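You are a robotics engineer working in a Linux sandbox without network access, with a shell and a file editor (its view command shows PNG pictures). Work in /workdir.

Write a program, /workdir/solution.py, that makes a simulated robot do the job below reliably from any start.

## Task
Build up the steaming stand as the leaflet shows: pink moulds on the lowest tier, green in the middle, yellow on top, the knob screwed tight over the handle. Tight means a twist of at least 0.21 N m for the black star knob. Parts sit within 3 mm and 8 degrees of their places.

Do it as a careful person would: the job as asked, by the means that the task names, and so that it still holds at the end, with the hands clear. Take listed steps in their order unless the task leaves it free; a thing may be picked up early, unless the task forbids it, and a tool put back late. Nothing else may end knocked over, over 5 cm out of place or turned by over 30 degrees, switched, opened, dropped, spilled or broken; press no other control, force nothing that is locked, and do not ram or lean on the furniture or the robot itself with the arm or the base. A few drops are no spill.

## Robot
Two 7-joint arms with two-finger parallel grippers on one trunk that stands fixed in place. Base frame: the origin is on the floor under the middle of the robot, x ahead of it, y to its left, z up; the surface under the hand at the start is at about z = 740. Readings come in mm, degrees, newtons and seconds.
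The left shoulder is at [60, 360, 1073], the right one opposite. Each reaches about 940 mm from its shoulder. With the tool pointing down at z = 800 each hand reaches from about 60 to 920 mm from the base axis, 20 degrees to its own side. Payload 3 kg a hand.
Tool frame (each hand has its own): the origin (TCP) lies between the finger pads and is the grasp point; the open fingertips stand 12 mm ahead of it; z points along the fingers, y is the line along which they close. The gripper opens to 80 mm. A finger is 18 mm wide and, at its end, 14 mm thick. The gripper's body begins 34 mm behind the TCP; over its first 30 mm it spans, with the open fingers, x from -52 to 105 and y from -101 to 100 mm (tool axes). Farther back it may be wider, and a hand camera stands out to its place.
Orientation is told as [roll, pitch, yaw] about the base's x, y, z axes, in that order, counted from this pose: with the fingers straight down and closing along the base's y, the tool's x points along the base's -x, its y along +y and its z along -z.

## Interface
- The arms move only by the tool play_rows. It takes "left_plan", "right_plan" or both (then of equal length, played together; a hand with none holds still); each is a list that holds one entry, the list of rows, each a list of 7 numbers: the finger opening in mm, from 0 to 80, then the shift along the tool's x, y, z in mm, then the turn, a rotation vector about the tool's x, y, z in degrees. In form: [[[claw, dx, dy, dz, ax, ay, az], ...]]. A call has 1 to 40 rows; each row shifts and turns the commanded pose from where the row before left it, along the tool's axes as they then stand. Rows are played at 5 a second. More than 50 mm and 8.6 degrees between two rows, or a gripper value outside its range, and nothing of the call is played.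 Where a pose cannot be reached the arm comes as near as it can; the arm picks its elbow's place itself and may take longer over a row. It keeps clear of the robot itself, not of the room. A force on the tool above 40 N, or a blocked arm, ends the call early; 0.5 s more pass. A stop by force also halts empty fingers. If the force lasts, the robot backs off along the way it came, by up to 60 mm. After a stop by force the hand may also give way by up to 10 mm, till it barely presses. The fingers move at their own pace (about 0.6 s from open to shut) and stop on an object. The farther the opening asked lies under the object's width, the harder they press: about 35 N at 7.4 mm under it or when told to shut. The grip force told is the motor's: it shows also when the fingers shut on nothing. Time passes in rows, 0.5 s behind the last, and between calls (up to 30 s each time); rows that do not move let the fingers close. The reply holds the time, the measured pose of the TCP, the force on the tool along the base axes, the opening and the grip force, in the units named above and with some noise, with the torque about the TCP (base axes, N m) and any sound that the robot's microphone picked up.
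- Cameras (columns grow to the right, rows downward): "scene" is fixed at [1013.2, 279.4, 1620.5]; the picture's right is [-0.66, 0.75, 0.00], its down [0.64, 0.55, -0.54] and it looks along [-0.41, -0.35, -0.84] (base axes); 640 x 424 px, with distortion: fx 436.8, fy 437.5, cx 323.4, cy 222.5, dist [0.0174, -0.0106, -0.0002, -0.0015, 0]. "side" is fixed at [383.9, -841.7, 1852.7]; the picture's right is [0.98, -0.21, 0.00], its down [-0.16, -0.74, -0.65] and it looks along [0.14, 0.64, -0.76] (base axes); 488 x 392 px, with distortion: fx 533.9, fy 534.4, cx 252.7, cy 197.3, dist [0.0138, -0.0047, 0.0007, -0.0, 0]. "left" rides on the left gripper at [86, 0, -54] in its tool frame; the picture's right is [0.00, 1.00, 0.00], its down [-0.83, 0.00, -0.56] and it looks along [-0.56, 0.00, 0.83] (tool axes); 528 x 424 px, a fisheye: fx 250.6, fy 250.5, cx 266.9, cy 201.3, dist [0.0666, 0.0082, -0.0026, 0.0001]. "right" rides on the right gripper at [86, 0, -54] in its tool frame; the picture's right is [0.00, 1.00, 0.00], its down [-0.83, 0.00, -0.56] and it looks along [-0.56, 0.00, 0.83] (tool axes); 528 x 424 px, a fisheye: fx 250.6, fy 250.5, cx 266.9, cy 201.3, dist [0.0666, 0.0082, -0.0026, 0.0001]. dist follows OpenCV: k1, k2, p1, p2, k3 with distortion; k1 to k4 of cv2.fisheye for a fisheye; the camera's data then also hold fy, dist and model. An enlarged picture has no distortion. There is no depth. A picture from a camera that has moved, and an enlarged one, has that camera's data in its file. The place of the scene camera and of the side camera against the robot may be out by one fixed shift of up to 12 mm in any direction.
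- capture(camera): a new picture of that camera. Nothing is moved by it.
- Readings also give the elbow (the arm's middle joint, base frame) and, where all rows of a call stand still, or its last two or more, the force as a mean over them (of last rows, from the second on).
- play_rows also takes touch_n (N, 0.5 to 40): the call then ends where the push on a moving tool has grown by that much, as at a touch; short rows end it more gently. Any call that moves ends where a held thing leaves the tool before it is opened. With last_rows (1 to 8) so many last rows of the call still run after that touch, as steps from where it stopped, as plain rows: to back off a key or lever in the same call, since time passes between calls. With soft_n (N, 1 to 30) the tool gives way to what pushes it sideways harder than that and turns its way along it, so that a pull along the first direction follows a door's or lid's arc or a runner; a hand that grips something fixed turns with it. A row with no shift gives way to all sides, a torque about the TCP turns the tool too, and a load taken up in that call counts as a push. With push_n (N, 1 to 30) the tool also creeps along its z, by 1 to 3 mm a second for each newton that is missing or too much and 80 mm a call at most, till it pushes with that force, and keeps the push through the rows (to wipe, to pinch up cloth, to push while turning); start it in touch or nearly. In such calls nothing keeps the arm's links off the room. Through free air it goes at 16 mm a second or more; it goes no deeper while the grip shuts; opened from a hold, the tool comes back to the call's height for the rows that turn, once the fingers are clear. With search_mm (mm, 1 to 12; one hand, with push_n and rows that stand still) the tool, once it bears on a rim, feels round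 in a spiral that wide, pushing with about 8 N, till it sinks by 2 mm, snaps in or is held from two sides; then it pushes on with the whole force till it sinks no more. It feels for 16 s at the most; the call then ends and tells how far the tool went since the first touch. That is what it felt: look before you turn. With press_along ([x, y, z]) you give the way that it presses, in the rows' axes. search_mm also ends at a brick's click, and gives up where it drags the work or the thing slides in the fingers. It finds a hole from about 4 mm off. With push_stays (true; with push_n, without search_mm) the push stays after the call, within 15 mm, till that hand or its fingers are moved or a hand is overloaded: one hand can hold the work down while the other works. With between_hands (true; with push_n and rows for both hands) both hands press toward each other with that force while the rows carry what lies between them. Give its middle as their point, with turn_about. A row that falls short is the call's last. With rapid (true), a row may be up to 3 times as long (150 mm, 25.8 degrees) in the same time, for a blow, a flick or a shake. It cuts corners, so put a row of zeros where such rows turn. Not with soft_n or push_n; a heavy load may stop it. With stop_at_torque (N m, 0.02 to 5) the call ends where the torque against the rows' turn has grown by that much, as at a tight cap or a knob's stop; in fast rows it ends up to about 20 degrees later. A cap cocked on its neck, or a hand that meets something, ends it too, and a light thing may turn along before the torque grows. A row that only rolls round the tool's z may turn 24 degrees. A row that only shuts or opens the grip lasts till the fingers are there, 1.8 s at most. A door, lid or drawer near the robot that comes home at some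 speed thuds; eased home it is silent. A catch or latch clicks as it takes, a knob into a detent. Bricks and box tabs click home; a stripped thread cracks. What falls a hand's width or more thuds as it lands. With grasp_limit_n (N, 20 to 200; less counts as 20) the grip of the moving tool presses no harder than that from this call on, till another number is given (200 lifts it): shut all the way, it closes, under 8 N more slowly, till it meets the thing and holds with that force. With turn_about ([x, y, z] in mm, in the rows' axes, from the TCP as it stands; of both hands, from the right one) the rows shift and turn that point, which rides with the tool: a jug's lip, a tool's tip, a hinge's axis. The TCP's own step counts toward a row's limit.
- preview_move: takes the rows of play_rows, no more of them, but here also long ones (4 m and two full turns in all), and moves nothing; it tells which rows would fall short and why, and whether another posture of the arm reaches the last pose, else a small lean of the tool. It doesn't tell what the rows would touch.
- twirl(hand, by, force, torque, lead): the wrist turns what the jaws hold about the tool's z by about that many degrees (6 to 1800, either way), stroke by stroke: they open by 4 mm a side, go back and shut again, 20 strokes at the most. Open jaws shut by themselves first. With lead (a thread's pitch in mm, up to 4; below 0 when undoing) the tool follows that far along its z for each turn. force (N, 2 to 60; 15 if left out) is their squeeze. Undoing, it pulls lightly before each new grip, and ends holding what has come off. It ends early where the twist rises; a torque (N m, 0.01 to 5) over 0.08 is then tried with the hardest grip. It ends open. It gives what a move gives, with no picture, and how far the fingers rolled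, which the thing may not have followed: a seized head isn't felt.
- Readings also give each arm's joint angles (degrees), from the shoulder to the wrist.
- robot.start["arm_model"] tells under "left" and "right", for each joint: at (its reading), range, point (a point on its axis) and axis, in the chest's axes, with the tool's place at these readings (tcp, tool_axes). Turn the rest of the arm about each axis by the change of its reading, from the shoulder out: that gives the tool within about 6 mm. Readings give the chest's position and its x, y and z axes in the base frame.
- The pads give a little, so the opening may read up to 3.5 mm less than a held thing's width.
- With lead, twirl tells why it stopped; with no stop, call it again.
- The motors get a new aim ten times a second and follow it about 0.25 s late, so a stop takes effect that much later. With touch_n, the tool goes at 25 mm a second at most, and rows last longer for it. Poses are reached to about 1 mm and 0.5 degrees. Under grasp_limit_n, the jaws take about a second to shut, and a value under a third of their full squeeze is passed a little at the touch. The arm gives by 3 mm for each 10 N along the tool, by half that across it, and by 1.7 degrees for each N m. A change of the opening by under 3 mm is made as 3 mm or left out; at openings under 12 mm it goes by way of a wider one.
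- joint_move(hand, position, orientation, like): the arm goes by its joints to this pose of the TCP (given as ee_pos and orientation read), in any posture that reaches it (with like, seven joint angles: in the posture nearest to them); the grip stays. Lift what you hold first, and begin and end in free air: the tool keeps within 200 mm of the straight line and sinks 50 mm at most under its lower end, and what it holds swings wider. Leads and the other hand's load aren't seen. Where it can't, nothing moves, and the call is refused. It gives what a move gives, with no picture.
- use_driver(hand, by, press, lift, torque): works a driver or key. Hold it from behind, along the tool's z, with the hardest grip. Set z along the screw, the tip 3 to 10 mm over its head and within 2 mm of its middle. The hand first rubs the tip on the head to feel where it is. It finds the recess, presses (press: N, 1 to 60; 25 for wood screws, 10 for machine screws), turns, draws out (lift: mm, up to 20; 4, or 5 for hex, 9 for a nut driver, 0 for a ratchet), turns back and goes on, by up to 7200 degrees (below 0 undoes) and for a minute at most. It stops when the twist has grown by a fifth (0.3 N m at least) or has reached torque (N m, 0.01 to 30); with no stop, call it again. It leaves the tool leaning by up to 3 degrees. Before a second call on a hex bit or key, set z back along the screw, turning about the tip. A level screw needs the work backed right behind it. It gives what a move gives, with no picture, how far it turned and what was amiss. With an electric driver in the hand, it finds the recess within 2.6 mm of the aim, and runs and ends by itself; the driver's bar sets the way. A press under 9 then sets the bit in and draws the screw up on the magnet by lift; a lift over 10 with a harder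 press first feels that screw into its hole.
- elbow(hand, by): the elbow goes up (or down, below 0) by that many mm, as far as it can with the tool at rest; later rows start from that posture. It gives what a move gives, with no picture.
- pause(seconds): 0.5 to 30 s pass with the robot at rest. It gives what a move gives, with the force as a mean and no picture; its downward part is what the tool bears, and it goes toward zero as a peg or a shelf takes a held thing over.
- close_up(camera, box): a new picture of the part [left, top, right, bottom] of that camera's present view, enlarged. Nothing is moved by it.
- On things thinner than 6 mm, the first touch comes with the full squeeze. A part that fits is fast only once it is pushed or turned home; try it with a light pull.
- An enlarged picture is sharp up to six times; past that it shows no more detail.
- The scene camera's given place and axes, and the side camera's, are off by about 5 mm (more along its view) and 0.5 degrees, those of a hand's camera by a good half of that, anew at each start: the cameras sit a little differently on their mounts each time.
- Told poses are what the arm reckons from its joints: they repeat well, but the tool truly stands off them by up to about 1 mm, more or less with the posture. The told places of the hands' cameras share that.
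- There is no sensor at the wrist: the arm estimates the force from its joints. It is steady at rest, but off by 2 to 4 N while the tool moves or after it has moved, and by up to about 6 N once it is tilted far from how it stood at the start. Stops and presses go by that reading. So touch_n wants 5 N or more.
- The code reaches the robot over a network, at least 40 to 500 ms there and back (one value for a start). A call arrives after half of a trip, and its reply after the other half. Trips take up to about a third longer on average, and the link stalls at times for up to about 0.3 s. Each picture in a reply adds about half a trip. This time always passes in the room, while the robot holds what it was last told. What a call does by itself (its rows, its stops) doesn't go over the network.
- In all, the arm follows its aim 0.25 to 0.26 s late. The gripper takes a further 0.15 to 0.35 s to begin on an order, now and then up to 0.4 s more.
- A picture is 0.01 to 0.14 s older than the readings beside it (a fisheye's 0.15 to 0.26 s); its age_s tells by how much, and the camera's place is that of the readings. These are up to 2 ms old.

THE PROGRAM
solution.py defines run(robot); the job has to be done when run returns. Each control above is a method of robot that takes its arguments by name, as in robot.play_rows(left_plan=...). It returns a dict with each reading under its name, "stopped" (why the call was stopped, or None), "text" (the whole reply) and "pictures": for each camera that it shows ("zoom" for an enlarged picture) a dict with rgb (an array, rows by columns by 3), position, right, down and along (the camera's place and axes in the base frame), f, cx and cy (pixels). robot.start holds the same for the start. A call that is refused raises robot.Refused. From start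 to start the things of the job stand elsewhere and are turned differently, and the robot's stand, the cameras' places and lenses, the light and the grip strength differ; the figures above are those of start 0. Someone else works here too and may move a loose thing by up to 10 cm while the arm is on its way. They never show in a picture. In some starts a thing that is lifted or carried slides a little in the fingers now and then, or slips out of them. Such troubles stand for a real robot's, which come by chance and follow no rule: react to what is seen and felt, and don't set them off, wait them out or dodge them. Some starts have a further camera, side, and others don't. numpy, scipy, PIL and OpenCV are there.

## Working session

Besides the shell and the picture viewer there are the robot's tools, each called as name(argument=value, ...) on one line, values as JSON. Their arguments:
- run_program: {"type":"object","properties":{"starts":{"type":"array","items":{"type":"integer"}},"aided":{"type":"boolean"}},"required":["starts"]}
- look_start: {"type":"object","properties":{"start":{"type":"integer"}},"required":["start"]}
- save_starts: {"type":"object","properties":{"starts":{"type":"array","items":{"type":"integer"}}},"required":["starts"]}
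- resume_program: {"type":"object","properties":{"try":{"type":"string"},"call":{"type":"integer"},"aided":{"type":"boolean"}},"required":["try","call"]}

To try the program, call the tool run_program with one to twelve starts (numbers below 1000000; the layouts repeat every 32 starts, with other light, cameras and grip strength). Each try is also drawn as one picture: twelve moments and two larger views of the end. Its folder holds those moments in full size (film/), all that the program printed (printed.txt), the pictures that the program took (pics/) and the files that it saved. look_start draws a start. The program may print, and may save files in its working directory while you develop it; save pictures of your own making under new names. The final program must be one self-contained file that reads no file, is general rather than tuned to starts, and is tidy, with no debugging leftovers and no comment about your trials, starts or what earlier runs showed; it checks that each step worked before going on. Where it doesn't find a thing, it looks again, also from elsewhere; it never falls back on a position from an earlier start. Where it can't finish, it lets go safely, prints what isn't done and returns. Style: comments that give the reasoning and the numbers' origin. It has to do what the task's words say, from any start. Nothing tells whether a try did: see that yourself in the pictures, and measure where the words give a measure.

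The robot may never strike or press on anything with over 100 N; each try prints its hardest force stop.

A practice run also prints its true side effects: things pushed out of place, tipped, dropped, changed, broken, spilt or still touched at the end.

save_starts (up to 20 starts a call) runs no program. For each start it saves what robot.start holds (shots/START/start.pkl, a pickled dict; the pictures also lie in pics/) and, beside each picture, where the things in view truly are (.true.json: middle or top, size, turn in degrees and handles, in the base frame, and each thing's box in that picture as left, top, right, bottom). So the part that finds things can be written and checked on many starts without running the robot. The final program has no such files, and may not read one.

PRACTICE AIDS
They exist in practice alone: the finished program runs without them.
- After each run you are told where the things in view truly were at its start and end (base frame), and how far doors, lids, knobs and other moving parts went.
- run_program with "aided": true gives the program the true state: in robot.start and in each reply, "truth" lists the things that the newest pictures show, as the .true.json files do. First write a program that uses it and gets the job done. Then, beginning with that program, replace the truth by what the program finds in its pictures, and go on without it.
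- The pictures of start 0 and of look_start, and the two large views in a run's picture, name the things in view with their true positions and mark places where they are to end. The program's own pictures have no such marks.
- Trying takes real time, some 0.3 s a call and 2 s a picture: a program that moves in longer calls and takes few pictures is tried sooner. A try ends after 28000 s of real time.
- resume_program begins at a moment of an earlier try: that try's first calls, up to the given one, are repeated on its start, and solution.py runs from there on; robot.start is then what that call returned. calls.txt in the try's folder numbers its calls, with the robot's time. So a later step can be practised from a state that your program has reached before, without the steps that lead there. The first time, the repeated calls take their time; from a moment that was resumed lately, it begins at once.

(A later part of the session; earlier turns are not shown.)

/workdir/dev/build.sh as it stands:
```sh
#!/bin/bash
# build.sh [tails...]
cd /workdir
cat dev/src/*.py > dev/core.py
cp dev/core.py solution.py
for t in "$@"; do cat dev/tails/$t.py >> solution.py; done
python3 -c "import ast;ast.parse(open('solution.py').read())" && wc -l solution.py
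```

```bash
cd /workdir; sed -n 1,320p dev/src/40_job.py
```

```text
# ---------------------------------------------------------------------------------------------
# The job.
# ---------------------------------------------------------------------------------------------
@dataclass
class Grasp:
    """How a kind of part is taken."""
    width: float        # between the pads
    opening: float      # of the fingers while they come and go
    floor: float        # height on the part that the fingertips stay above
    tilts: dict         # the tilts to choose from, each with what it costs against the best
    twists: tuple       # turns of the part against the hand
    period: float       # turn after which the part may be taken the same way again
    seat_period: float  # and after which it fits its place again
    windows: tuple = ()       # points on the held part through which the stud can be seen
    rough_twists: tuple = ()  # further turns, which the shutting fingers undo in part


GRASPS = {
    # Leaning away from the post gives the hand room there, and the arm a longer reach.
    "mould": Grasp(2 * MOULD_R, 64, MOULD_FOOT + 2.5, {35: 0, 25: 1, 45: 2, 12: 3, 0: 3, 53: 4}, (0,), 10, 10),
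    # At about 50 degrees the post rises between the palm and the camera, so that a tier can be
    # carried all the way down it.
    "tier": Grasp(2 * HUB_R, 40, HUB_H - 22, {50: 0, 53: 0.5, 35: 2, 10: 2}, tuple(range(0, 90, 10)), 90, 90,
                  np.c_[RINGS, np.zeros(4)]),
    "handle": Grasp(2 * HANDLE_R, 56, 2.5, {35: 0, 25: 1, 12: 2, 0: 2, 45: 3}, (0, -12, 12), 180, 90,
                    [(x, y, 0) for x in (-40, 40) for y in (-27, 27)], (-30, 30, -45, 45)),
    # The wrist can only screw about the tool's z, so the knob goes on with the hand upright.
    # With a lobe toward each pad the knob lies firmest between them.
    "knob": Grasp(1.9 * KNOB_R, 46, 8.0, {0: 0}, (0,), 45, 15, circle(70, 0, 72)),
}
HOVER = 55.0  # above a grip: the fingertips then clear everything on the table
TOUCH = 7.0   # the force reading wanders by up to 4 N on the move
TIGHT = 0.26  # N m: the 0.21 that is asked for, and the 0.05 that its measurement may be off
PATIENCE = 6  # setbacks in a row before the job is given up


def grips(kind, rough=False):
    """The ways to hold such a part: the part in tool axes, and the cost of each way.

    Rough ways only serve to move it about on the table: with any tilt, askew, or 7 mm short of
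    the pads' middle, which lengthens the arm's reach by as much.
    """
    grasp, ways = GRASPS[kind], []
    for tilt, cost in ({20: 2, 35: 2, 48: 2, **grasp.tilts} if rough else grasp.tilts).items():
        axes = tool_axes(np.array([0, 0, 0, 0, tilt]))
        # The part's axis runs through the pads' middle, 3 mm ahead of the TCP; their lowest
        # corner lies 9 mm from there along both x and z.
        height = grasp.floor + 9 * (abs(axes[2, 0]) + abs(axes[2, 2]))
        for twist in grasp.twists + grasp.rough_twists * rough:
            for short in (0, 7) if rough and tilt > 40 else (0,):
                held = Thing(kind, (0, 0, 3) + axes.T @ (short, 0, -height), axes.T @ turn(z=twist))
                ways.append((held, cost + 0.5 * short + 0.05 * abs(twist) * (kind == "handle")))
    return ways


class Job:
    def __init__(self, robot):
        self.robot = robot
        self.hands = [Hand(robot, "right"), Hand(robot, "left")]
        # The post with its foot, its fixed tier, then each part as it is put on. Until the stand
        # is found, they are kept at the origin.
        self.stand = [Thing("post", np.array([0, 0, TABLE])), Thing("tier", np.array([0, 0, TABLE + LOWEST_TIER]))]
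        self.loose = []     # the parts that lie about
        self.span = None    # of the parts on the table: least y, greatest y, greatest x
        self.tried = []     # the grips that were chosen since a part last went on: side and held part
        self.setbacks = 0   # since then

    # ----- What is known of the table -----

    def needed(self):
        """How many of each part are still off the stand."""
        counts = {("tier", ""): 3, **{("mould", colour): 4 for colour in COLOURS}, ("handle", ""): 1, ("knob", ""): 1}
        return {key: n - sum((t.kind, t.colour) == key for t in self.stand) for key, n in counts.items()}

    def missing(self):
        counts = {key: n - sum((t.kind, t.colour) == key for t in self.loose) for key, n in self.needed().items()}
        return {key: n for key, n in counts.items() if n > 0}

    def others(self, *but):
        return [thing for thing in self.stand + self.loose if thing not in but]

    def obstacles(self, *but):
        rows = [thing.cylinders() for thing in self.others(*but)]
        if self.span is None:  # until the table is surveyed, anything low may be anywhere
            return np.vstack(rows + [[600, 0, 2000, TABLE, TABLE + 70]])
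        # Other people's things stand around the parts' patch; a cylinder this wide acts as a wall.
        right, left, far, wide = *self.span, 1e4
        return np.vstack(rows + [[600, right - 110 - wide, wide, TABLE, TABLE + 40],
                                 [600, left + 110 + wide, wide, TABLE, TABLE + 70],
                                 [far + 90 + wide, 0, wide, TABLE, TABLE + 120]])

    def top(self):
        """The highest tier so far, with the moulds in it."""
        first = max(k for k, thing in enumerate(self.stand) if thing.kind == "tier")
        return [thing for thing in self.stand[first:] if thing.kind in ("tier", "mould")]

    def follow(self, before, after):
        """Moves the whole stand as one of its parts was seen to have moved."""
        spin = turn(z=wrap(after.yaw - before.yaw))
        for thing, moved in zip(self.stand, shifted(self.stand, before.at, (after.at - before.at) * (1, 1, 0), spin)):
            thing.at, thing.axes = moved.at, moved.axes

    # ----- Looking -----

    def use(self, hand):
        """Clears the way for this hand by sending the other to rest."""
        for other in self.hands:
            if other is not hand and np.linalg.norm(other.pose[:3] - other.rest[:3]) > 20:
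                self.park(other)

    def park(self, hand):
        if not hand.go(hand.rest[None], np.zeros(1), self.obstacles()):
            raise Blocked(f"the {hand.side} arm finds no way to its resting place")

    def face(self, hand, point, distance=330, yaw=None, tilt=25):
        self.use(hand)
        return hand.face(np.array(point, float), distance, self.obstacles(), hand.pose[3] if yaw is None else yaw, tilt)

    def views(self, near=None):
        """Pictures of the table from above, one place after another; with near, the nearest first."""
        places = [(820, -170), (480, -190), (480, 170), (820, 170), (650, 300), (400, 0), (650, -350), (860, 0),
                  (650, 0), (330, -300), (330, 300), (820, -380), (820, 330)]
        if near is not None:
            places = sorted([tuple(near[:2])] + places, key=lambda place: np.linalg.norm(place - near[:2]))
        # Each further search looks from a little elsewhere, and from another side.
        aside = turn(z=137 * self.setbacks) @ (50 * (self.setbacks > 1), 0, 0)
        for x, y in places:
            for hand in sorted(self.hands, key=lambda hand: -hand.sign * y):
                yaw = 180 - hand.sign * np.interp(x, (500, 750), (30, 190)) + aside[1]
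                if self.face(hand, aside + (x, y, TABLE), yaw=yaw):
                    yield hand.look()
                    break

    def review(self, view):
        """Brings up to date what is known of the loose parts in this picture."""
        for thing in list(self.loose):
            others, ray = self.others(thing), view.eye - thing.at
            if np.hypot(*ray[:2]) < ray[2] and view.shows(view.outline([thing])[0], others).mean() > 0.9:
                found = find_near(view, thing, 8, others)
                if found:
                    thing.at, thing.axes = found.at, found.axes
                elif tinted(view, thing, others) < 0.5:
                    self.loose.remove(thing)
        if self.setbacks:
            self.recount(view)
        for (kind, colour), count in self.missing().items():
            self.loose += spot(view, kind, colour, count, self.others())

    def recount(self, view):
        """Looks for the next part on the stand itself, where a step that went wrong may have left it."""
        kind, colour = self.next_part()
        ray = view.eye - self.top()[0].at
        if (kind, colour) not in self.missing() or np.hypot(*ray[:2]) > 0.8 * ray[2]:
            return
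        view = view.hand.look(np.vstack([circle(95, self.top()[0].at[2], 12, self.stand[0].at),
                                         self.stand[0].points([[0, 0, STUD_TOP + 30]])]))
        for seat in self.seats(kind, colour):
            # A tier or the handle may also hang on the post's shoulder, the knob anywhere on its thread.
            heights = {"mould": [], "knob": [4, THREAD]}.get(kind, [TABLE + POST_TOP - seat.at[2]])
            for height in [0, *heights]:
                found = find_near(view, seat.moved(seat.at + (0, 0, height)), 4, self.others())
                if found and np.hypot(*(found.at - seat.at)[:2]) < 2.8:
                    (self.loose if height or kind == "knob" else self.stand).append(found)
                    return

    def survey(self, near=None):
        """Looks about until every part that is off the stand is known."""
        for view in self.views(near):
            self.review(view)
            if not self.missing():
                break
        rows = np.vstack([thing.at for thing in self.others()])
        span = rows[:, 1].min(), rows[:, 1].max(), rows[:, 0].max()
        self.span = span if self.span is None else (min(span[0], self.span[0]), *np.maximum(span, self.span)[1:])

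    def see_stand(self, view, reach=0, held=()):
        """Fits the top tier near where it was last seen and moves the stand there; False if it is not there."""
        top = self.top()
        guess = sweep(view, top, reach, range(-44, 45, 4) if reach > 20 else (-4, 0, 4)) if reach else top
        found = fit(view, guess, (4, 4, 0, 0, 0, 4), self.others(*top) + list(held))
        if found.sight < 0.15 or found.match < SURE["tier"]:
            return False
        self.follow(top[0], found.thing)
        return True

    def search_stand(self, view):
        """Looks for the stand anywhere in the picture."""
        before = self.stand[0].moved()
        for middle in patches(view, None, (TABLE + self.top()[0].at[2]) / 2, 60, 0.4, [], 4):
            self.follow(self.stand[0], before.moved(middle))
            if self.see_stand(view, 45):
                return True
        self.follow(self.stand[0], before)
        return False

    def find_stand(self):
        for view in self.views(self.stand[0].at if self.stand[0].at[0] else None):
            if self.search_stand(view):
                return self.review(view) if self.span else None
            if self.span:  # a tier that is not yet counted may hide the one under it
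                self.recount(view)
        raise Blocked("the stand cannot be found")

    def calibrate(self, hand):
        """Finds how the hand's camera truly sits, by viewing the lowest tier from all sides."""
        for _ in range(3):
            sightings = []
            for yaw, tilt, distance in ((10, 0, 270), (100, 25, 330), (200, 0, 270), (200, 45, 250)):
                tier = self.stand[1]
                if not self.face(hand, tier.at, distance, 180 - hand.sign * yaw, tilt):
                    continue
                view = hand.look(circle(95, tier.at[2], 12, tier.at))
                found = fit(view, sweep(view, [tier], 16, (-4, 0, 4)), (3, 3, 8, 1, 1, 3), self.stand[:1])
                if found.match < SURE["tier"]:
                    self.find_stand()
                    break
                sightings.append((view, found))
            if len(sightings) >= 3:
                mount, bias, discord = solve_mount(sightings, TABLE + LOWEST_TIER)
                if discord < 1.0:  # more means that the stand was moved between the views
                    hand.mount, hand.bias = mount, bias
                    hand.pose[2] -= bias
                    return
        raise Blocked(f"the {hand.side} camera cannot be calibrated")

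    # ----- Choosing -----

    def best_marks(self, hand, ways, place, period, obstacles):
        """For each way to hold a part, the mark of the best pose that has it at that place."""
        sets = [hand.poses_for(held, place, period) for held, _ in ways]
        marks = hand.rate(np.vstack(sets), GRASPS[place.kind].opening, obstacles)
        return np.array([m.max(initial=-np.inf) for m in np.split(marks, np.cumsum([len(s) for s in sets])[:-1])])

    def options(self, things, seats, ways):
        """The marks for taking each thing to each seat, by [thing, seat, hand, way to hold it]."""
        grasp = GRASPS[things[0].kind]
        takes = np.array([[self.best_marks(hand, ways, thing, grasp.period, self.obstacles(thing))
                           for hand in self.hands] for thing in things])[:, None]
        puts = np.array([[self.best_marks(hand, ways, seat, grasp.seat_period, self.obstacles())
                          for hand in self.hands] for seat in seats])[None]
        # After a setback the same hand with the same tilt is a worse bet.
        tries = np.array([[sum(side == hand.side and np.allclose(old.axes[:, 2], held.axes[:, 2])
                               for side, old in self.tried) for held, _ in ways] for hand in self.hands])
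        return np.minimum(takes, puts) + 0.2 * (takes + puts) - [cost for _, cost in ways] - 3 * tries

    def choose(self, things, seats, rough=False):
        """The next thing, seat, hand and grip, such that the other things can still reach the other seats."""
        if not seats:
            return None
        ways = grips(things[0].kind, rough)
        marks = self.options(things, seats, ways)
        best = marks.max((2, 3)).clip(-100)
        pairs = [pair for pair in zip(*linear_sum_assignment(-best)) if best[pair] > -100]
        if not pairs:
            return None
        # The hardest pair goes first, while the tier is still empty around its seat.
        pair = min(pairs, key=lambda pair: best[pair])
        hand, way = np.unravel_index(marks[pair].argmax(), marks[pair].shape)
        return things[pair[0]], seats[pair[1]], self.hands[hand], ways[way][0]

    def free_places(self, thing):
        """Places on the table with room for the thing and the fingers, the roomiest near the middle first."""
        grid = level_grid((360, -300), (760, 300), TABLE, 20).reshape(-1, 3)
        size = np.abs(thing.cylinders()[:, :2] - thing.at[:2]).max() * 1.42 + thing.cylinders()[:, 2].max()
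        room = clearance(grid[:, None], size, self.obstacles(thing))
        room = np.minimum(room, np.linalg.norm(grid - self.stand[0].at, axis=1) - 190)  # room for the palm
        marks = np.where(room > 12, room.clip(None, 60) - 0.08 * np.linalg.norm(grid[:, :2] - (540, 0), axis=1), -np.inf)
        places = []
        while len(places) < 5 and np.isfinite(marks.max()):
            places.append(Thing(thing.kind, grid[marks.argmax()], colour=thing.colour))
            marks[np.linalg.norm(grid - places[-1].at, axis=1) < 70] = -np.inf
        return places

    def seats(self, kind, colour):
        """The places on the stand where the next part of that kind may go."""
        post, (tier, *moulds) = self.stand[0], self.top()
        if kind == "mould":
            return [seat for at in tier.points(SEATS) for seat in [Thing(kind, at, colour=colour)] if not overlaps(seat, moulds)]
        height = tier.at[2] + HUB_H + HANDLE_H * (kind == "knob")
        return [Thing(kind, np.r_[post.at[:2], height], post.axes)]

    # ----- Taking and putting down -----

    def approach(self, hand, held, place, period, height, *but):
        """Travels to that height above the best pose that has the held part at that place."""
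        poses = hand.poses_for(held, place, period)
        marks = hand.rate(poses, GRASPS[place.kind].opening, self.obstacles(*but))
        marks -= 0.01 * np.abs(poses[:, 3] - hand.pose[3])
        if not hand.go(raised(poses, height), marks, self.obstacles(), poses):
            raise Blocked(f"the {hand.side} arm finds no way with the {place.name}")

    def pick(self, hand, thing, held):
        grasp = GRASPS[thing.kind]
        self.tried.append((hand.side, held))
        self.use(hand)
        hand.claw = grasp.opening
        self.approach(hand, held, thing, grasp.period, HOVER, thing)
        reach = np.abs(OUTLINES[thing.kind][:, :2]).max() + 14
        view = hand.look(np.vstack([circle(reach, z, 12, thing.at) for z in (thing.at[2], thing.at[2] + 26)]))
        found = find_near(view, thing, 12, self.others(thing))
        if not found:
            self.loose.remove(thing)
            raise Blocked(f"the {thing.name} is no longer where it was seen")
        thing.at, thing.axes = found.at, found.axes
        pose = hand.nearest(hand.poses_for(held, thing, grasp.period))
        hand.move(raised(pose, HOVER - 15))
        if hand.move(pose, touch_n=TOUCH):
            raise Blocked(f"the fingers met something on their way down to the {thing.name}")
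        hand.grip(0)
        self.loose.remove(thing)
        if not -4.5 < hand.width - grasp.width < 3:  # the pads give by up to 3.5 mm
            raise Blocked(f"the fingers shut to {hand.width:.0f} mm, not on the {thing.name}")
        hand.hold(thing)
        hand.held.at[1] = 0  # the fingers have centred it

    def see_held(self, hand, view=None):
        """Measures how the part sits in the fingers, in which it may have slid or swung."""
        part = hand.carried()
```

```bash
cd /workdir; sed -n 320,610p dev/src/40_job.py; cat dev/tails/debug.py; cat dev/dry.sh
```

```text
        part = hand.carried()
        view = view or hand.look(part.points(OUTLINES[part.kind][:, :3]))
        slid, swung = (fit(view, [part], spread, (), hand.pose[3]) for spread in ((4, 1, 8, 1, 1.5, 4), (10, 1, 14, 1, 25, 8)))
        found = swung if swung.match > slid.match + 0.12 else slid
        if found.match < SURE[part.kind]:
            raise Blocked(f"the {part.name} does not sit in the fingers as it should")
        hand.hold(found.thing)

    def release(self, hand, height=HOVER):
        """Opens the fingers and lifts them clear; returns the part as it was let go."""
        part = hand.carried()
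        hand.held = None
        hand.grip(GRASPS[part.kind].opening)
        hand.move(raised(hand.pose, height))
        return part

    def set_down(self, hand, places):
        """Puts the held part on the table, at the first of the places that the hand can reach."""
        for place in places:
            if np.isfinite(self.best_marks(hand, [(hand.held, 0)], place, 15, self.obstacles())[0]):
                self.approach(hand, hand.held, place, 15, HOVER)
                hand.move(raised(hand.nearest(hand.poses_for(hand.held, place, 15)), -1), touch_n=TOUCH)
                part = self.release(hand)
                self.loose.append(place.moved(axes=turn(z=part.yaw)))
                return
        raise Blocked(f"there is no room to put down the {hand.held.name}")

    # ----- Putting on -----

    def seat_mould(self, hand, seat):
        """Lowers the held mould into its ring, measuring both anew before each move."""
        tier = self.top()[0]
        ring = (seat.at - tier.at) @ tier.axes
        self.approach(hand, hand.held, seat, 10, 45)
        for _ in range(5):
            view = hand.look(np.vstack([circle(80, tier.at[2], 12, tier.at), hand.carried().points(circle(36, MOULD_H, 12))]))
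            self.see_held(hand, view)
            if not self.see_stand(view, held=[hand.carried()]):
                raise Blocked("the stand is no longer where it was seen")
            seat.at = tier.points(ring)
            off = hand.carried().at - seat.at
            log("mould off", off)
            if off[2] < 3 and np.hypot(*off[:2]) < 2.2:
                break
            pose = hand.nearest(hand.poses_for(hand.held, seat, 10))
            hand.move(raised(hand.pose, max(14 - off[2], 0)), raised(pose, 14))
            if not hand.move(raised(pose, -1), touch_n=TOUCH) or hand.pose[2] < pose[2] + 2:
                break
        else:
            raise Blocked(f"the {seat.name} does not go into its ring")
        self.release(hand)
        view = hand.look(circle(95, tier.at[2] + 10, 12, tier.at))
        self.see_stand(view, held=[seat])
        seat.at = tier.points(ring)
        found = fit(view, [seat], (5, 5, 0, 0, 0, 0), self.others())
        log("seated", found.match, found.thing.at - seat.at, found.thing.lean)
        if found.match < SURE["mould"] or np.linalg.norm(found.thing.at - seat.at) > 2.8:
            raise Blocked(f"the {seat.name} does not sit in its ring")
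        self.stand.append(seat.moved(np.r_[found.thing.at[:2], seat.at[2]]))

    def see_post(self, hand):
        post = self.stand[0]
        view = hand.look(np.vstack([circle(12, post.at[2] + z, 8, post.at) for z in (POST_TOP, STUD_TOP)]))
        found = fit(view, [post], (4, 4, 0, 0, 0, 4), self.others(post))
        if found.match < SURE["post"]:
            raise Blocked("the post is no longer where it was seen")
        self.follow(post, found.thing)

    def line_up(self, hand):
        """Brings the held part's hole just over the stud; returns the pose that has it in its place."""
        kind, post = hand.held.kind, self.stand[0]
        grasp, seat = GRASPS[kind], self.seats(kind, "")[0]
        above = TABLE + STUD_TOP + 12 - seat.at[2]
        poses = hand.poses_for(hand.held, seat, grasp.seat_period)
        # First the hand stands aside, so that its camera sees the stud through a ring or past the part.
        aside = raised(poses, above)
        for pose in aside:
            eye = pose[:3] + tool_axes(pose) @ hand.eye
            windows = hand.carried(pose).points(grasp.windows)
            ray = windows[np.linalg.norm(windows - eye, axis=1).argmin()] - eye
            pose[:2] += post.at[:2] - (eye + ray * (TABLE + STUD_TOP - eye[2]) / ray[2])[:2]
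        marks = np.minimum(*(hand.rate(these, grasp.opening, self.obstacles()) for these in (poses, aside)))
        if not hand.go(aside, marks - 0.01 * np.abs(poses[:, 3] - hand.pose[3]), self.obstacles(), poses):
            raise Blocked(f"the {hand.side} arm finds no way to the post with the {kind}")
        self.see_held(hand)
        self.see_post(hand)
        pose = hand.nearest(hand.poses_for(hand.held, self.seats(kind, "")[0], grasp.seat_period))
        hand.move(raised(pose, above), raised(pose, above - 8))
        return pose

    def lower(self, hand, short):
        """Takes the held part down over the post, until no more than that much of its way is left."""
        pose = self.line_up(hand)
        for _ in range(4):
            hand.move(pose, touch_n=TOUCH)
            log("left", hand.pose[2] - pose[2])
            if hand.pose[2] < pose[2] + short:
                return
            # It bears on the stud or on the post's shoulder: feel round for the hole.
            hand.play(still(2), push_n=8, search_mm=2.5, press_along=hand.down)
            hand.ease()
            pose[:2] = hand.pose[:2]
        raise Blocked(f"the {hand.held.name} does not go down the post")

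    def confirm(self, hand, part):
        """Looks whether the part that was just let go sits at its height on the post."""
        seat = self.seats(part.kind, "")[0].moved(axes=turn(z=part.yaw))
        view = hand.look(seat.points(1.2 * OUTLINES[part.kind][:, :3]))
        found = fit(view, [seat], (4, 4, 4, 2, 2, 8), self.others())
        log("on", found.match, found.thing.at - seat.at, found.thing.lean, wrap(found.thing.yaw - self.stand[0].yaw, 90))
        if found.match < SURE[part.kind] or abs(found.thing.at[2] - seat.at[2]) > 2.8:
            raise Blocked(f"the {part.name} does not sit on the post")
        self.stand.append(seat.moved(np.r_[found.thing.at[:2], seat.at[2]], turn(z=found.thing.yaw)))

    def slide_on(self, hand):
        """Puts the held tier or handle on the square post."""
        self.lower(hand, 5)  # the part may have slid this far down in the fingers
        self.confirm(hand, self.release(hand, TABLE + STUD_TOP + 30 - hand.pose[2]))

    def stroke(self, hand):
        """Turns the knob as far as the wrist goes and lets it go; True if it is then tight."""
        # The stand is loose. Pressed on the table with 15 N it takes 0.4 N m before it turns along,
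        # which also keeps the thread from harm; from 25 N on the pads would slide down the knob.
        push = dict(push_n=15, push_stays=True)
        sweep_left = max(hand.roll_room()[0] - 35, 0)
        seated = hand.play(np.vstack([still(3), rolls(sweep_left)]), stop_at_torque=0.3, **push)
        if seated:  # from here the twist grows by 0.014 N m a degree
            hand.play(np.vstack([still(4), rolls(6, 3)]), **push)
            twist = hand.mean_twist(**push)
        hand.ease()
        hand.grip(GRASPS["knob"].opening)
        if not seated:
            return False
        # The same roll with open fingers tells how much of that reading was the wrist's own friction.
        hand.play(rolls(-16))
        free = hand.mean_twist()
        log("twist", twist, free)
        return twist - free > TIGHT

    def screw_on(self, hand):
        """Screws the held knob down, stroke by stroke, until it is tight."""
        if np.hypot(*(hand.carried().at - self.stand[0].at)[:2]) > STUD_R:  # else it is on its thread already
            self.lower(hand, THREAD + 4)
        pose, lowest = hand.pose.copy(), hand.pose[2] - hand.carried().at[2] + self.seats("knob", "")[0].at[2]
        in_hand, hand.held = hand.held, None
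        for _ in range(16):  # the thread takes nine or ten strokes
            if self.stroke(hand):
                break
            pose[2] = max(pose[2] - PITCH * (pose[3] - hand.pose[3]) / 360, lowest)
            # Going back by whole lobes keeps the same firm grip.
            hand.play(rolls(-45 * ((hand.roll_room()[1] - 15) // 45)))
            pose[3] = hand.pose[3]
            hand.move(pose)
            hand.grip(0)
            if abs(hand.width - GRASPS["knob"].width) > 4:
                raise Blocked("the knob is no longer between the fingers")
        else:
            raise Blocked("the knob does not get tight")
        knob = in_hand.moved(axes=hand.axes @ in_hand.axes)
        hand.move(raised(hand.pose, 40))
        self.confirm(hand, knob)

    # ----- The whole job -----

    def next_part(self):
        """The kind and colour of the part that the leaflet puts on next."""
        tiers = sum(thing.kind == "tier" for thing in self.stand)
        if len(self.top()) < 5:
            return "mould", COLOURS[tiers - 1]
        return "tier" if tiers < 3 else "handle" if self.needed()["handle", ""] else "knob", ""

    def fetch(self, kind, colour):
        """Takes a part of that kind in a grip that can put it on; returns the hand and the seat."""
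        things = [thing for thing in self.loose if (thing.kind, thing.colour) == (kind, colour)]
        if not things:
            raise Blocked(f"no {Thing(kind, np.zeros(3), colour=colour).name} can be found")
        plan = self.choose(things, self.seats(kind, colour))
        if not plan:
            # Bring the part to a better place or, failing that, a neighbour that is in the way.
            nearest = sorted(self.loose, key=lambda other: np.linalg.norm(other.at - things[0].at))[1:3]
            any(self.relay(thing) for thing in things + nearest)
            things = [thing for thing in self.loose if thing.name == things[0].name]
            plan = self.choose(things, self.seats(kind, colour))
        if not plan:
            raise Blocked(f"no grip can put the {things[0].name} on")
        thing, seat, hand, held = plan
        self.pick(hand, thing, held)
        return hand, seat

    def relay(self, thing):
        """Moves the thing to a roomy place within reach of both hands; False if it cannot be taken."""
        plan = self.choose([thing], self.free_places(thing), rough=True)
        if plan:
            _, place, hand, held = plan
            self.pick(hand, thing, held)
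            self.set_down(hand, [place])
            self.tried.pop()
        return bool(plan)

    def clear_stand(self):
        """Moves away the parts that the wide palm could no longer get at once the stand has grown."""
        for thing in list(self.loose):
            if STUD_R < np.hypot(*(thing.at - self.stand[0].at)[:2]) < 230:
                level = COLOURS.index(thing.colour) if thing.colour else 1 if thing.kind == "tier" else 2
                tier = self.stand[1].moved(self.stand[1].at + (0, 0, level * HUB_H))
                grown = [tier] + [Thing("mould", at) for at in tier.points(SEATS)]
                obstacles = np.vstack([self.stand[0].cylinders(), *map(Thing.cylinders, grown)])
                ways, period = grips(thing.kind), GRASPS[thing.kind].period
                if max(self.best_marks(hand, ways, thing, period, obstacles).max() for hand in self.hands) < 11:
                    self.relay(thing)

    def advance(self):
        """Puts the next part on."""
        self.clear_stand()
        kind, colour = self.next_part()
        hand, seat = self.fetch(kind, colour)
        if kind == "mould":
            self.seat_mould(hand, seat)
        elif kind == "knob":
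            self.screw_on(hand)
        else:
            self.slide_on(hand)

    def free_hands(self):
        """Lifts the hands above the post, and puts down what they hold."""
        for hand in self.hands:
            if not hand.held and hand.claw == 0:
                hand.grip(min(hand.width + 16, 80))
            if hand.pose[2] < TABLE + STUD_TOP + 50:
                hand.move(np.r_[hand.pose[:2], TABLE + STUD_TOP + 60, hand.pose[3:]])
            if hand.held:
                self.set_down(hand, self.free_places(hand.carried()))
            hand.claw = 80.0

    def take_stock(self):
        """Finds the stand and every part that is not yet on it."""
        if self.setbacks or not any(self.search_stand(View(hand.lens, hand)) for hand in self.hands):
            self.find_stand()
        for hand in self.hands[::-1]:
            if not hand.mount.any():
                self.calibrate(hand)
        self.survey(self.stand[0].at if self.span else None)

    def build(self):
        """Puts on part after part; returns what stopped it for good, or None when all are on."""
        while self.needed()["knob", ""]:
            try:
                if self.setbacks:
                    self.free_hands()
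                if self.setbacks or not self.span:
                    self.take_stock()
                self.advance()
                self.setbacks, self.tried = 0, []
            except (Blocked, self.robot.Refused) as reason:
                print(f"Setback: {reason}.")
                self.setbacks += 1
                if self.setbacks > PATIENCE:
                    return reason
        return None

    def leave(self):
        """Takes both hands, empty, clear of the stand."""
        for _ in range(2):
            try:
                self.free_hands()
                for hand in self.hands:
                    self.park(hand)
                return
            except (Blocked, self.robot.Refused) as reason:
                print(f"Setback: {reason}.")


def log(*a):
    pass


def run(robot):
    job = Job(robot)
    reason = job.build()
    job.leave()
    if reason:
        left = ", ".join(f"{count} x {colour} {kind}".replace("  ", " ")
                         for (kind, colour), count in job.needed().items() if count)
        print(f"Not done, because {reason}. Still to go on: {left}.")
    else:
        print("Done: all parts are on the stand, and the knob is tight.")


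import time as _time, pickle as _pickle, os as _os
from PIL import Image as _Image
np.set_printoptions(suppress=True,precision=2,linewidth=170)
_LOG=open('log.txt','w');_N=[0];_C=[0];_T=[0.0];_QUIET=[0]
def log(*a):
    _print(*[round(float(x),2) if isinstance(x,(float,np.floating)) else x for x in a],file=_LOG,flush=True)
_print=print
def print(*a):
    _print(f'[{_T[0]:.0f}s c{_C[0]}]',*a);log('PRINT',*a)
    if _R and 'truth' in _R[0].start:
        r=_R[0]._r.capture(camera='scene');_C[0]+=1;_Image.fromarray(r['pictures']['scene']['rgb']).save(f'setback{_C[0]}.png')
        log('TRUTH','; '.join(f"{x['name'].replace(' nest mould','')} {[int(v) for v in x['centre']]} t{x.get('tilt')}" for x in r['truth']))
_R=[]
def _tt(t): return (t.kind,t.at,t.axes,t.colour)
def _dump(name,view,things,spread,others,bearing):
    h=view.hand
    _pickle.dump((view.picture,view.tool,h.side,h.mount,h.bias,h.brown,[_tt(t) for t in things],spread,[_tt(t) for t in others],bearing),open(name,'wb'))
_fit=fit
def fit(view,things,spread,others=(),bearing=0.0):
    f=_fit(view,things,spread,others,bearing)
    raw=view.picture.get('model')=='fisheye'
    if raw and _QUIET[0]: return f
    _N[0]+=1;n=_N[0]
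    log(f'fit {n}',view.hand.side,things[0].name,len(things),'m',float(f.match),'s',float(f.sight),'at',f.thing.at,'yaw',float(f.thing.yaw),'lean',float(f.thing.lean),'d',f.thing.at-things[0].at)
    im=(255*(view.rgb/255.)**0.75).astype(np.uint8).copy()
    for u,w in view.project(view.outline(f.things,others)[0]):
        if abs(u)<3000 and abs(w)<3000: cv2.circle(im,(int(u*8),int(w*8)),8,(255,0,0),-1,cv2.LINE_AA,3)
    cv2.putText(im,f'{n} {things[0].name} {f.match:.2f} {f.sight:.2f}',(4,34),0,0.6,(0,255,255),1,cv2.LINE_AA)
    _Image.fromarray(im).save(f'fit{n:03d}.jpg',quality=85)
    _dump(f'fit{n:03d}.pkl',view,things,spread,others,bearing)
    return f
_review=Job.review
def _r(self,view):
    _N[0]+=1;n=_N[0];_dump(f'view{n:03d}.pkl',view,self.loose,None,self.stand,0)
    _QUIET[0]=1;t=_time.process_time();_review(self,view);_QUIET[0]=0
    log(f'view {n}',view.hand.side,view.eye,'missing',self.missing(),'cpu',_time.process_time()-t)
Job.review=_r
_play=Hand.play
def _p(self,rows,**o):
    r='?'
    try: r=_play(self,rows,**o);return r
    finally: log(f'  play c{_C[0]}',self.side,len(rows),{k:v for k,v in o.items() if k!='press_along'} or '','->',self.pose,'w',float(self.width),'F',self.force,'J',np.round(self.joints).astype(int),(r or '')[:230].replace('the force on the tool changed by as much as was asked; the commanded pose now lies on','TOUCH@').split('@')[0])
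Hand.play=_p
_move=Hand.move
def _m(self,*goals,**o):
    P=[self.pose]
    for g in goals:
        c=g-P[-1];P+=list(np.linspace(P[-1],g,int(max(np.linalg.norm(c[:3])/20,np.hypot(*c[3:])/8))+2)[1:])
    pred=self.arm.follow(self.joints,np.array(P)[None])[0][0,-1]
    r=_move(self,*goals,**o)
    if not r and goals and (np.abs(pred-self.joints).max()>8 or np.abs(goals[-1]-self.pose).max()>2): log('   PRED',np.round(pred-self.joints),'miss',self.pose-goals[-1])
    return r
Hand.move=_m
class _Robot:
    def __init__(s,r): s._r=r;s.start=r.start;s.Refused=r.Refused;s.last=None
    def __getattr__(s,k):
        f=getattr(s._r,k)
        def g(**a):
            _C[0]+=1;r=f(**a);_T[0]=r.get('clock',_T[0]);s.last=r
            if k not in('play_rows','capture','close_up') or 'search_mm' in a or 'stop_at_torque' in a: log('   CALL',k,{x:y for x,y in a.items() if 'plan' not in x},'|',r['stopped'],'|',' '.join(l for l in r['text'].split('\n') if not l.startswith(('left_','right_','chest','clock')))[:500])
            snd=[l for l in r['text'].split('\n') if 'sound' in l.lower() or 'heard' in l.lower()]
            if snd: log('   SOUND',snd)
            return r
        return g
def _state(J):
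    return dict(stand=[_tt(t) for t in J.stand],loose=[_tt(t) for t in J.loose],span=J.span,setbacks=J.setbacks,
                hands=[{k:(_tt(v) if isinstance(v,Thing) else v.__dict__ if k=='arm' else v) for k,v in h.__dict__.items() if k!='robot'} for h in J.hands])
def _restore(robot,path):
    S=_pickle.load(open(path,'rb'));J=Job.__new__(Job);J.robot=robot;J.span=S['span'];J.setbacks=S.get('setbacks',0);J.tried=[]
    J.stand=[Thing(*t) for t in S['stand']];J.loose=[Thing(*t) for t in S['loose']];J.hands=[]
    for d in S['hands']:
        h=Hand.__new__(Hand);h.__dict__.update(d);h.robot=robot
        h.arm=Linkage.__new__(Linkage);h.arm.__dict__.update(d['arm']);h.held=d['held'] and Thing(*d['held']);J.hands.append(h)
    _C[0]=int(path.split('state')[-1].split('.')[0])
    return J
def _mark(name):
    f=getattr(Job,name)
    def g(self,*a,**k):
        _pickle.dump(_state(self),open(f'state{_C[0]}.pkl','wb'))
        log(f'== {name} c{_C[0]} t={_T[0]:.0f}',*[(x.name,x.at) if isinstance(x,Thing) else x.side if isinstance(x,Hand) else x for x in a[:2]])
        return f(self,*a,**k)
    setattr(Job,name,g)
for _n in ('advance','free_hands','pick','screw_on','slide_on','relay'): _mark(_n)
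_run=run
def run(robot):
    _R.append(_Robot(robot));_run(_R[0])
#!/bin/bash
cd /workdir; export OMP_NUM_THREADS=1 OPENBLAS_NUM_THREADS=1
python3 dev/fake.py $1 $(seq 0 2 31) > /tmp/d0.txt 2>&1 & python3 dev/fake.py $1 $(seq 1 2 31) > /tmp/d1.txt 2>&1; wait; cat /tmp/d0.txt /tmp/d1.txt | sort -n | cut -c1-330
```

```bash
cd /workdir; dev/build.sh debug; cat dev/fake.py
```

```text
1516 solution.py
"""Kinematic dry run of the whole job with vision stubbed."""
import sys;sys.path.insert(0,'/workdir/dev')
import core,time,pickle,traceback
from util import *
class R:
    class Refused(Exception): pass
def dry(s,seed=0,verbose=False,jitter=0):
    rng=np.random.default_rng(1000*seed+s)
    r=R();r.start=pickle.load(open(f'/workdir/shots/{s}/start.pkl','rb'))
    J=Job(r);W=truth(s)
    J.stand=[t for t in W if t.kind=='post']+[t for t in W if t.kind=='tier' and t.at[2]>745]
    J.loose=[t for t in W if t not in J.stand]
    def free(t,at): return clearance(np.array([[at]]),np.abs(t.moved(np.zeros(3)).cylinders()[:,:2]).max()*1.42+t.cylinders()[:,2].max() if t.kind!='post' else 88,np.vstack([o.cylinders() for o in J.others(t,*(J.stand if t.kind=='post' else []))]))[0]
    for (kind,col),n in J.missing().items():
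        for _ in range(n):
            t=Thing(kind,np.zeros(3),turn(z=rng.uniform(0,360)),col)
            while True:
                at=np.r_[rng.uniform(360,800 if kind=='knob' else 870),rng.uniform(-410,150),TABLE]
                if free(t,at)>25: break
            t.at=at;J.loose.append(t)
    if jitter:
        for t in [J.stand[0]]+list(rng.choice(J.loose,3,replace=False)):
            for _ in range(30):
                a=rng.uniform(0,7);at=t.at+rng.uniform(30,100)*np.r_[np.cos(a),np.sin(a),0]
                if free(t,at)>10 and at[0]<885 and -430<at[1]<200:
                    if t.kind=='post': J.follow(t.moved(),t.moved(at,turn(z=rng.uniform(-15,15))@t.axes))
                    else: t.at=at
                    break
    rows=np.vstack([t.at for t in J.others()]);J.span=rows[:,1].min(),rows[:,1].max(),rows[:,0].max()
    S=dict(gap=99,slack=99,rows=0,ev=[],where='')
    def move(self,*goals,step=45.,**o):
        for g in goals:
            ch=g-self.pose;n=int(np.ceil(max(np.linalg.norm(ch[:3])/20,np.hypot(*ch[3:])/8,0.1)));S['rows']+=n/2+1
            P=np.linspace(self.pose,g,n+1)[1:]
            post,sl=self.arm.follow(self.joints,P[None]);self.joints=post[0,-1]
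            obs=np.vstack([t.cylinders() for t in J.others(S.get('target'))])
            gap=self.gaps(P,post[0],hand_skin(self.claw if self.claw else self.width),obs).min()
            if gap<S['gap']: S['gap']=gap;S['where']=S.get('step')+(f' {sys._getframe(1).f_code.co_name}/{sys._getframe(2).f_code.co_name}/{sys._getframe(3).f_code.co_name} {self.side} {np.round(P[0])} {np.round(g)}' if gap<0.5 else '')
            if verbose and sl[0]<4 and S.setdefault('n',0)<4: S['n']+=1;print('   slack',round(sl[0],1) if np.isfinite(sl[0]) else sl[0],S.get('step'),[sys._getframe(k).f_code.co_name for k in (1,2,3)],self.side,np.round(self.pose),np.round(g),np.round(post[0,0]),np.round(self.joints))
            S['slack']=min(S['slack'],sl[0])
            self.pose=g.copy();self.axes=tool_axes(g)
        if self.claw: self.width=self.claw
    def grip(self,o):
        self.claw=float(o);self.width=o or GRASPS[S['target'].kind].width-1.3
    Hand.move=move;Hand.grip=grip;Hand.look=lambda self,p=None:None
    core.find_near=lambda v,g,*a:g.moved(g.at+np.r_[rng.normal(0,0.8,2),0])
    def ffit(v,things,spread,others=(),bearing=0): return Fit(things,1,1)
    core.fit=ffit
    def held(self,h,v=None):
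        p=h.carried();h.hold(p.moved(p.at+[rng.normal(0,.5),rng.normal(0,.5),-abs(rng.normal(0,1))*(v is not None or p.kind!='mould')],turn(*(tool_axes(h.pose)[:,1]*rng.normal(0,0.6)))@p.axes))
    Job.see_held=held;Job.survey=lambda *a:None;Job.find_stand=lambda *a:None
    Job.see_stand=lambda *a,**k:True
    if not hasattr(Job,'_pick'): Job._pick=Job.pick
    def pick(self,h,t,g):
        S['target']=t;S['step']=t.name;S['ev'].append(f'{t.name[0]}{h.side[0].upper()}{np.degrees(np.arctan2(g.axes[0,2],-g.axes[2,2])):.0f}')
        Job._pick(self,h,t,g);S['target']=None
    Job.pick=pick
    def screw(self,h):
        pose=self.line_up(h);h.move(pose);self.stand.append(self.release(h))
    Job.screw_on=screw
    core.print=lambda *a:S['ev'].append('['+str(a[0])[9:]+']')
    t=time.time()
    Job.take_stock=lambda *a:None
    e=J.build();J.leave();res='FAIL '+str(e) if e else 'ok'
    print(s,res,f"gap {S['gap']:.1f} ({S['where']}) slack {S['slack']:.0f} rows {S['rows']:.0f} cpu {time.time()-t:.0f}",' '.join(S['ev']) if verbose or res!='ok' else [e for e in S['ev'] if e[0]=='['] or '',len(S['ev']),flush=True)
    return J
if __name__=='__main__':
    a=sys.argv[1:];seed=int(a[0]);S=[int(x) for x in a[1:]]
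    for s in S: dry(s,seed,len(S)<5,seed>0)
```

run_program(starts=[5,8,9,27], aided=true)

```text
start 5: the program ran to its end; ended at 740 s after 420 calls; force stops 0; side effects: none; picture: runs/025_start5/film.png
truly, at the start (base frame, mm): steaming stand base middle [699.0, 31.0, 837.0], turned -79.0 degrees; pink nest mould middle [611.0, 165.0, 753.0], turned -90.0 degrees; pink nest mould middle [801.0, -243.0, 753.0], turned -30.0 degrees; pink nest mould middle [781.0, 255.0, 753.0], turned 44.0 degrees; pink nest mould middle [481.0, -22.0, 753.0], turned 25.0 degrees; steaming tier middle [901.0, 150.0, 763.0], turned -90.0 degrees; green nest mould middle [679.0, 256.0, 753.0], turned -68.0 degrees; green nest mould middle [549.0, -228.0, 753.0], turned 89.0 degrees; green nest mould middle [781.0, -125.0, 753.0], turned 44.0 degrees; green nest mould middle [781.0, 165.0, 753.0], turned 111.0 degrees; steaming tier middle [901.0, -110.0, 763.0], turned -90.0 degrees; yellow nest mould middle [452.0, 212.0, 753.0], turned 29.0 degrees; yellow nest mould middle [682.0, -120.0, 753.0], turned -9.0 degrees; yellow nest mould middle [931.0, -250.0, 753.0], turned -61.0 degrees; yellow nest mould middle [696.0, 165.0, 753.0], turned 111.0 degrees; wooden lifting handle middle [514.0, 59.0, 747.0], turned -172.0 degrees
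truly, at the end (base frame, mm): steaming stand base middle [700.0, 34.0, 837.0], turned -87.0 degrees; pink nest mould middle [738.0, 76.0, 775.0], turned 31.0 degrees; pink nest mould middle [663.0, -8.0, 775.0], turned -39.0 degrees; pink nest mould middle [658.0, 73.0, 775.0], turned -4.0 degrees; pink nest mould middle [743.0, -4.0, 775.0], turned 17.0 degrees; steaming tier middle [701.0, 34.0, 837.0], turned -89.0 degrees; green nest mould middle [742.0, -5.0, 821.0], turned 61.0 degrees; green nest mould middle [743.0, 78.0, 827.0], turned 117.0 degrees; green nest mould middle [660.0, 74.0, 821.0], turned -146.0 degrees; green nest mould middle [646.0, -14.0, 830.0], turned -134.0 degrees; steaming tier middle [701.0, 35.0, 883.0], turned 0.0 degrees; yellow nest mould middle [741.0, -5.0, 867.0], turned 20.0 degrees; yellow nest mould middle [661.0, -5.0, 867.0], turned -39.0 degrees; yellow nest mould middle [661.0, 79.0, 873.0], turned -72.0 degrees; yellow nest mould middle [741.0, 75.0, 867.0], turned 118.0 degrees; wooden lifting handle middle [701.0, 35.0, 913.0], turned -179.0 degrees
[386s c219] Setback: the stand is no longer where it was seen.
[441s c243] Setback: the stand is no longer where it was seen.
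[740s c419] Done: all parts are on the stand, and the knob is tight.

start 8: the program ran to its end; ended at 1310 s after 551 calls; force stops 0; side effects: none; picture: runs/025_start8/film.png
truly, at the start (base frame, mm): steaming stand base middle [723.0, -23.0, 837.0], turned -88.0 degrees; pink nest mould middle [449.0, 7.0, 753.0], turned 127.0 degrees; pink nest mould middle [727.0, -288.0, 753.0], turned -44.0 degrees; pink nest mould middle [556.0, 199.0, 753.0], turned 147.0 degrees; pink nest mould middle [606.0, -146.0, 753.0], turned 94.0 degrees; steaming tier middle [901.0, 100.0, 763.0], turned -90.0 degrees; green nest mould middle [464.0, 108.0, 753.0], turned -119.0 degrees; green nest mould middle [499.0, -161.0, 753.0], turned 111.0 degrees; green nest mould middle [700.0, -170.0, 753.0], turned 57.0 degrees; green nest mould middle [781.0, 115.0, 753.0], turned 111.0 degrees; steaming tier middle [897.0, -118.0, 763.0], turned -92.0 degrees; yellow nest mould middle [693.0, 202.0, 753.0], turned -28.0 degrees; yellow nest mould middle [868.0, -280.0, 753.0], turned 99.0 degrees; yellow nest mould middle [552.0, -286.0, 753.0], turned -104.0 degrees; yellow nest mould middle [606.0, 103.0, 753.0], turned 110.0 degrees; wooden lifting handle middle [579.0, -40.0, 747.0], turned -104.0 degrees
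truly, at the end (base frame, mm): steaming stand base middle [755.0, -18.0, 837.0], turned -87.0 degrees; pink nest mould middle [712.0, 19.0, 775.0], turned -93.0 degrees; pink nest mould middle [717.0, -59.0, 775.0], turned 167.0 degrees; pink nest mould middle [797.0, -55.0, 775.0], turned -106.0 degrees; pink nest mould middle [792.0, 25.0, 775.0], turned 102.0 degrees; steaming tier middle [754.0, -17.0, 883.0], turned -176.0 degrees; green nest mould middle [547.0, -221.0, 753.0], turned -16.0 degrees; green nest mould middle [712.0, 13.0, 827.0], turned -170.0 degrees; green nest mould middle [799.0, -52.0, 821.0], turned 104.0 degrees; green nest mould middle [792.0, 25.0, 826.0], turned -150.0 degrees; steaming tier middle [755.0, -18.0, 837.0], turned -83.0 degrees; yellow nest mould middle [501.0, 39.0, 753.0], turned -15.0 degrees; yellow nest mould middle [712.0, 17.0, 872.0], turned -33.0 degrees; yellow nest mould middle [797.0, -54.0, 867.0], turned 16.0 degrees; yellow nest mould middle [794.0, 27.0, 873.0], turned 56.0 degrees; wooden lifting handle middle [579.0, -40.0, 747.0], turned -104.0 degrees
[314s c138] Setback: the stand is no longer where it was seen.
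[388s c172] Setback: the stand is no longer where it was seen.
[437s c192] Setback: the stand is no longer where it was seen.
[637s c279] Setback: the fingers met something on their way down to the yellow mould.
[668s c293] Setback: the stand is no longer where it was seen.
[718s c314] Setback: the stand is no longer where it was seen.
[800s c349] Setback: the stand is no longer where it was seen.
[937s c394] Setback: the stand cannot be found.
[983s c414] Setback: the stand is no longer where it was seen.
[1035s c436] Setback: the stand is no longer where it was seen.
[1136s c476] Setback: the stand cannot be found.
[1229s c512] Setback: the stand cannot be found.
[1289s c541] Setback: the stand is no longer where it was seen.
[1309s c550] Not done, because the stand is no longer where it was seen. Still to go on: 1 x yellow mould, 1 x handle, 1 x knob.

start 9: the program ran to its end; ended at 1154 s after 602 calls; force stops 0; side effects: none; picture: runs/025_start9/film.png
truly, at the start (base frame, mm): steaming stand base middle [712.0, -16.0, 837.0], turned -83.0 degrees; pink nest mould middle [447.0, -6.0, 753.0], turned 105.0 degrees; pink nest mould middle [693.0, -187.0, 753.0], turned -60.0 degrees; pink nest mould middle [868.0, 252.0, 753.0], turned -86.0 degrees; pink nest mould middle [466.0, -123.0, 753.0], turned -179.0 degrees; steaming tier middle [902.0, 100.0, 763.0], turned -91.0 degrees; green nest mould middle [703.0, 226.0, 753.0], turned -64.0 degrees; green nest mould middle [636.0, -296.0, 753.0], turned -140.0 degrees; green nest mould middle [722.0, -283.0, 753.0], turned 82.0 degrees; green nest mould middle [772.0, 116.0, 753.0], turned 108.0 degrees; steaming tier middle [888.0, -130.0, 763.0], turned -82.0 degrees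; yellow nest mould middle [644.0, 133.0, 753.0], turned 156.0 degrees; yellow nest mould middle [476.0, -241.0, 753.0], turned -11.0 degrees; yellow nest mould middle [857.0, -282.0, 753.0], turned -115.0 degrees; yellow nest mould middle [441.0, 122.0, 753.0], turned -109.0 degrees; wooden lifting handle middle [563.0, -38.0, 747.0], turned 43.0 degrees
truly, at the end (base frame, mm): steaming stand base middle [736.0, -11.0, 837.0], turned -76.0 degrees; pink nest mould middle [784.0, -41.0, 775.0], turned 102.0 degrees; pink nest mould middle [687.0, 18.0, 775.0], turned 68.0 degrees; pink nest mould middle [765.0, 37.0, 775.0], turned 160.0 degrees; pink nest mould middle [706.0, -59.0, 775.0], turned 108.0 degrees; steaming tier middle [736.0, -12.0, 837.0], turned -80.0 degrees; green nest mould middle [766.0, 37.0, 827.0], turned -146.0 degrees; green nest mould middle [781.0, -44.0, 821.0], turned -16.0 degrees; green nest mould middle [690.0, 21.0, 821.0], turned -87.0 degrees; green nest mould middle [725.0, -61.0, 830.0], turned 93.0 degrees; steaming tier middle [736.0, -11.0, 883.0], turned -160.0 degrees; yellow nest mould middle [760.0, 39.0, 867.0], turned -140.0 degrees; yellow nest mould middle [501.0, 40.0, 753.0], turned 168.0 degrees; yellow nest mould middle [854.0, -44.0, 753.0], turned 154.0 degrees; yellow nest mould middle [717.0, 99.0, 753.0], turned 54.0 degrees; wooden lifting handle middle [563.0, -38.0, 747.0], turned 43.0 degrees
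[244s c137] Setback: the stand is no longer where it was seen.
[284s c158] Setback: the stand is no longer where it was seen.
[327s c179] Setback: the stand is no longer where it was seen.
[368s c199] Setback: the stand is no longer where it was seen.
[429s c234] Setback: the stand is no longer where it was seen.
[465s c253] Setback: the stand is no longer where it was seen.
[500s c272] Setback: the stand is no longer where it was seen.
[658s c362] Setback: the yellow mould is no longer where it was seen.
[706s c392] Setback: the stand is no longer where it was seen.
[755s c419] Setback: the stand is no longer where it was seen.
[799s c442] Setback: the stand is no longer where it was seen.
[883s c478] Setback: the stand is no longer where it was seen.
[997s c522] Setback: the stand cannot be found.
[1071s c553] Setback: the stand is no longer where it was seen.
[1139s c592] Setback: the stand is no longer where it was seen.
[1154s c601] Not done, because the stand is no longer where it was seen. Still to go on: 1 x yellow mould, 1 x handle, 1 x knob.

start 27: the program ran to its end; ended at 1068 s after 483 calls; force stops 1, the hardest at 48 N; side effects: none; picture: runs/025_start27/film.png
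truly, at the start (base frame, mm): steaming stand base middle [734.0, -42.0, 837.0], turned -84.0 degrees; pink nest mould middle [828.0, 214.0, 753.0], turned 0.0 degrees; pink nest mould middle [629.0, -302.0, 753.0], turned 85.0 degrees; pink nest mould middle [754.0, 214.0, 753.0], turned -171.0 degrees; pink nest mould middle [461.0, -162.0, 753.0], turned 39.0 degrees; steaming tier middle [908.0, 98.0, 763.0], turned -89.0 degrees; green nest mould middle [660.0, 202.0, 753.0], turned -174.0 degrees; green nest mould middle [703.0, -179.0, 753.0], turned -76.0 degrees; green nest mould middle [782.0, -226.0, 753.0], turned -7.0 degrees; green nest mould middle [741.0, 98.0, 753.0], turned -87.0 degrees; steaming tier middle [907.0, -226.0, 763.0], turned -1.0 degrees; yellow nest mould middle [543.0, 119.0, 753.0], turned -2.0 degrees; yellow nest mould middle [603.0, -183.0, 753.0], turned 7.0 degrees; yellow nest mould middle [715.0, -309.0, 753.0], turned 80.0 degrees; yellow nest mould middle [668.0, 126.0, 753.0], turned -4.0 degrees; wooden lifting handle middle [521.0, -17.0, 747.0], turned 38.0 degrees
truly, at the end (base frame, mm): steaming stand base middle [733.0, -41.0, 837.0], turned -88.0 degrees; pink nest mould middle [771.0, 0.0, 775.0], turned -104.0 degrees; pink nest mould middle [774.0, -79.0, 775.0], turned -38.0 degrees; pink nest mould middle [694.0, -82.0, 775.0], turned 146.0 degrees; pink nest mould middle [691.0, -3.0, 775.0], turned -135.0 degrees; steaming tier middle [733.0, -41.0, 837.0], turned 93.0 degrees; green nest mould middle [772.0, 5.0, 827.0], turned 177.0 degrees; green nest mould middle [694.0, -79.0, 827.0], turned -90.0 degrees; green nest mould middle [774.0, -79.0, 821.0], turned -8.0 degrees; green nest mould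 middle [692.0, -3.0, 821.0], turned -142.0 degrees; steaming tier middle [733.0, -41.0, 883.0], turned 6.0 degrees; yellow nest mould middle [481.0, 81.0, 753.0], turned 72.0 degrees; yellow nest mould middle [686.0, -7.0, 872.0], turned 7.0 degrees; yellow nest mould middle [684.0, -62.0, 876.0], turned -10.0 degrees; yellow nest mould middle [766.0, 6.0, 872.0], turned 67.0 degrees; wooden lifting handle middle [521.0, -17.0, 747.0], turned 38.0 degrees
[357s c181] Setback: the tier slipped out of the fingers.
[446s c232] Setback: the stand is no longer where it was seen.
[526s c274] Setback: the yellow mould does not sit in its ring.
[560s c288] Setback: the right arm was stopped on its way: stopped in row 30 (right hand): the force on the tool passed its limit at 48 N (the readings are from after the stop); the commanded pose is now the measured one.
[651s c323] Setback: the stand cannot be found.
[760s c363] Setback: the stand is no longer where it was seen.
[849s c398] Setback: the stand is no longer where it was seen.
[960s c440] Setback: the stand cannot be found.
[1061s c478] Setback: the stand cannot be found.
[1067s c482] Not done, because the stand cannot be found. Still to go on: 2 x yellow mould, 1 x handle, 1 x knob.
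```

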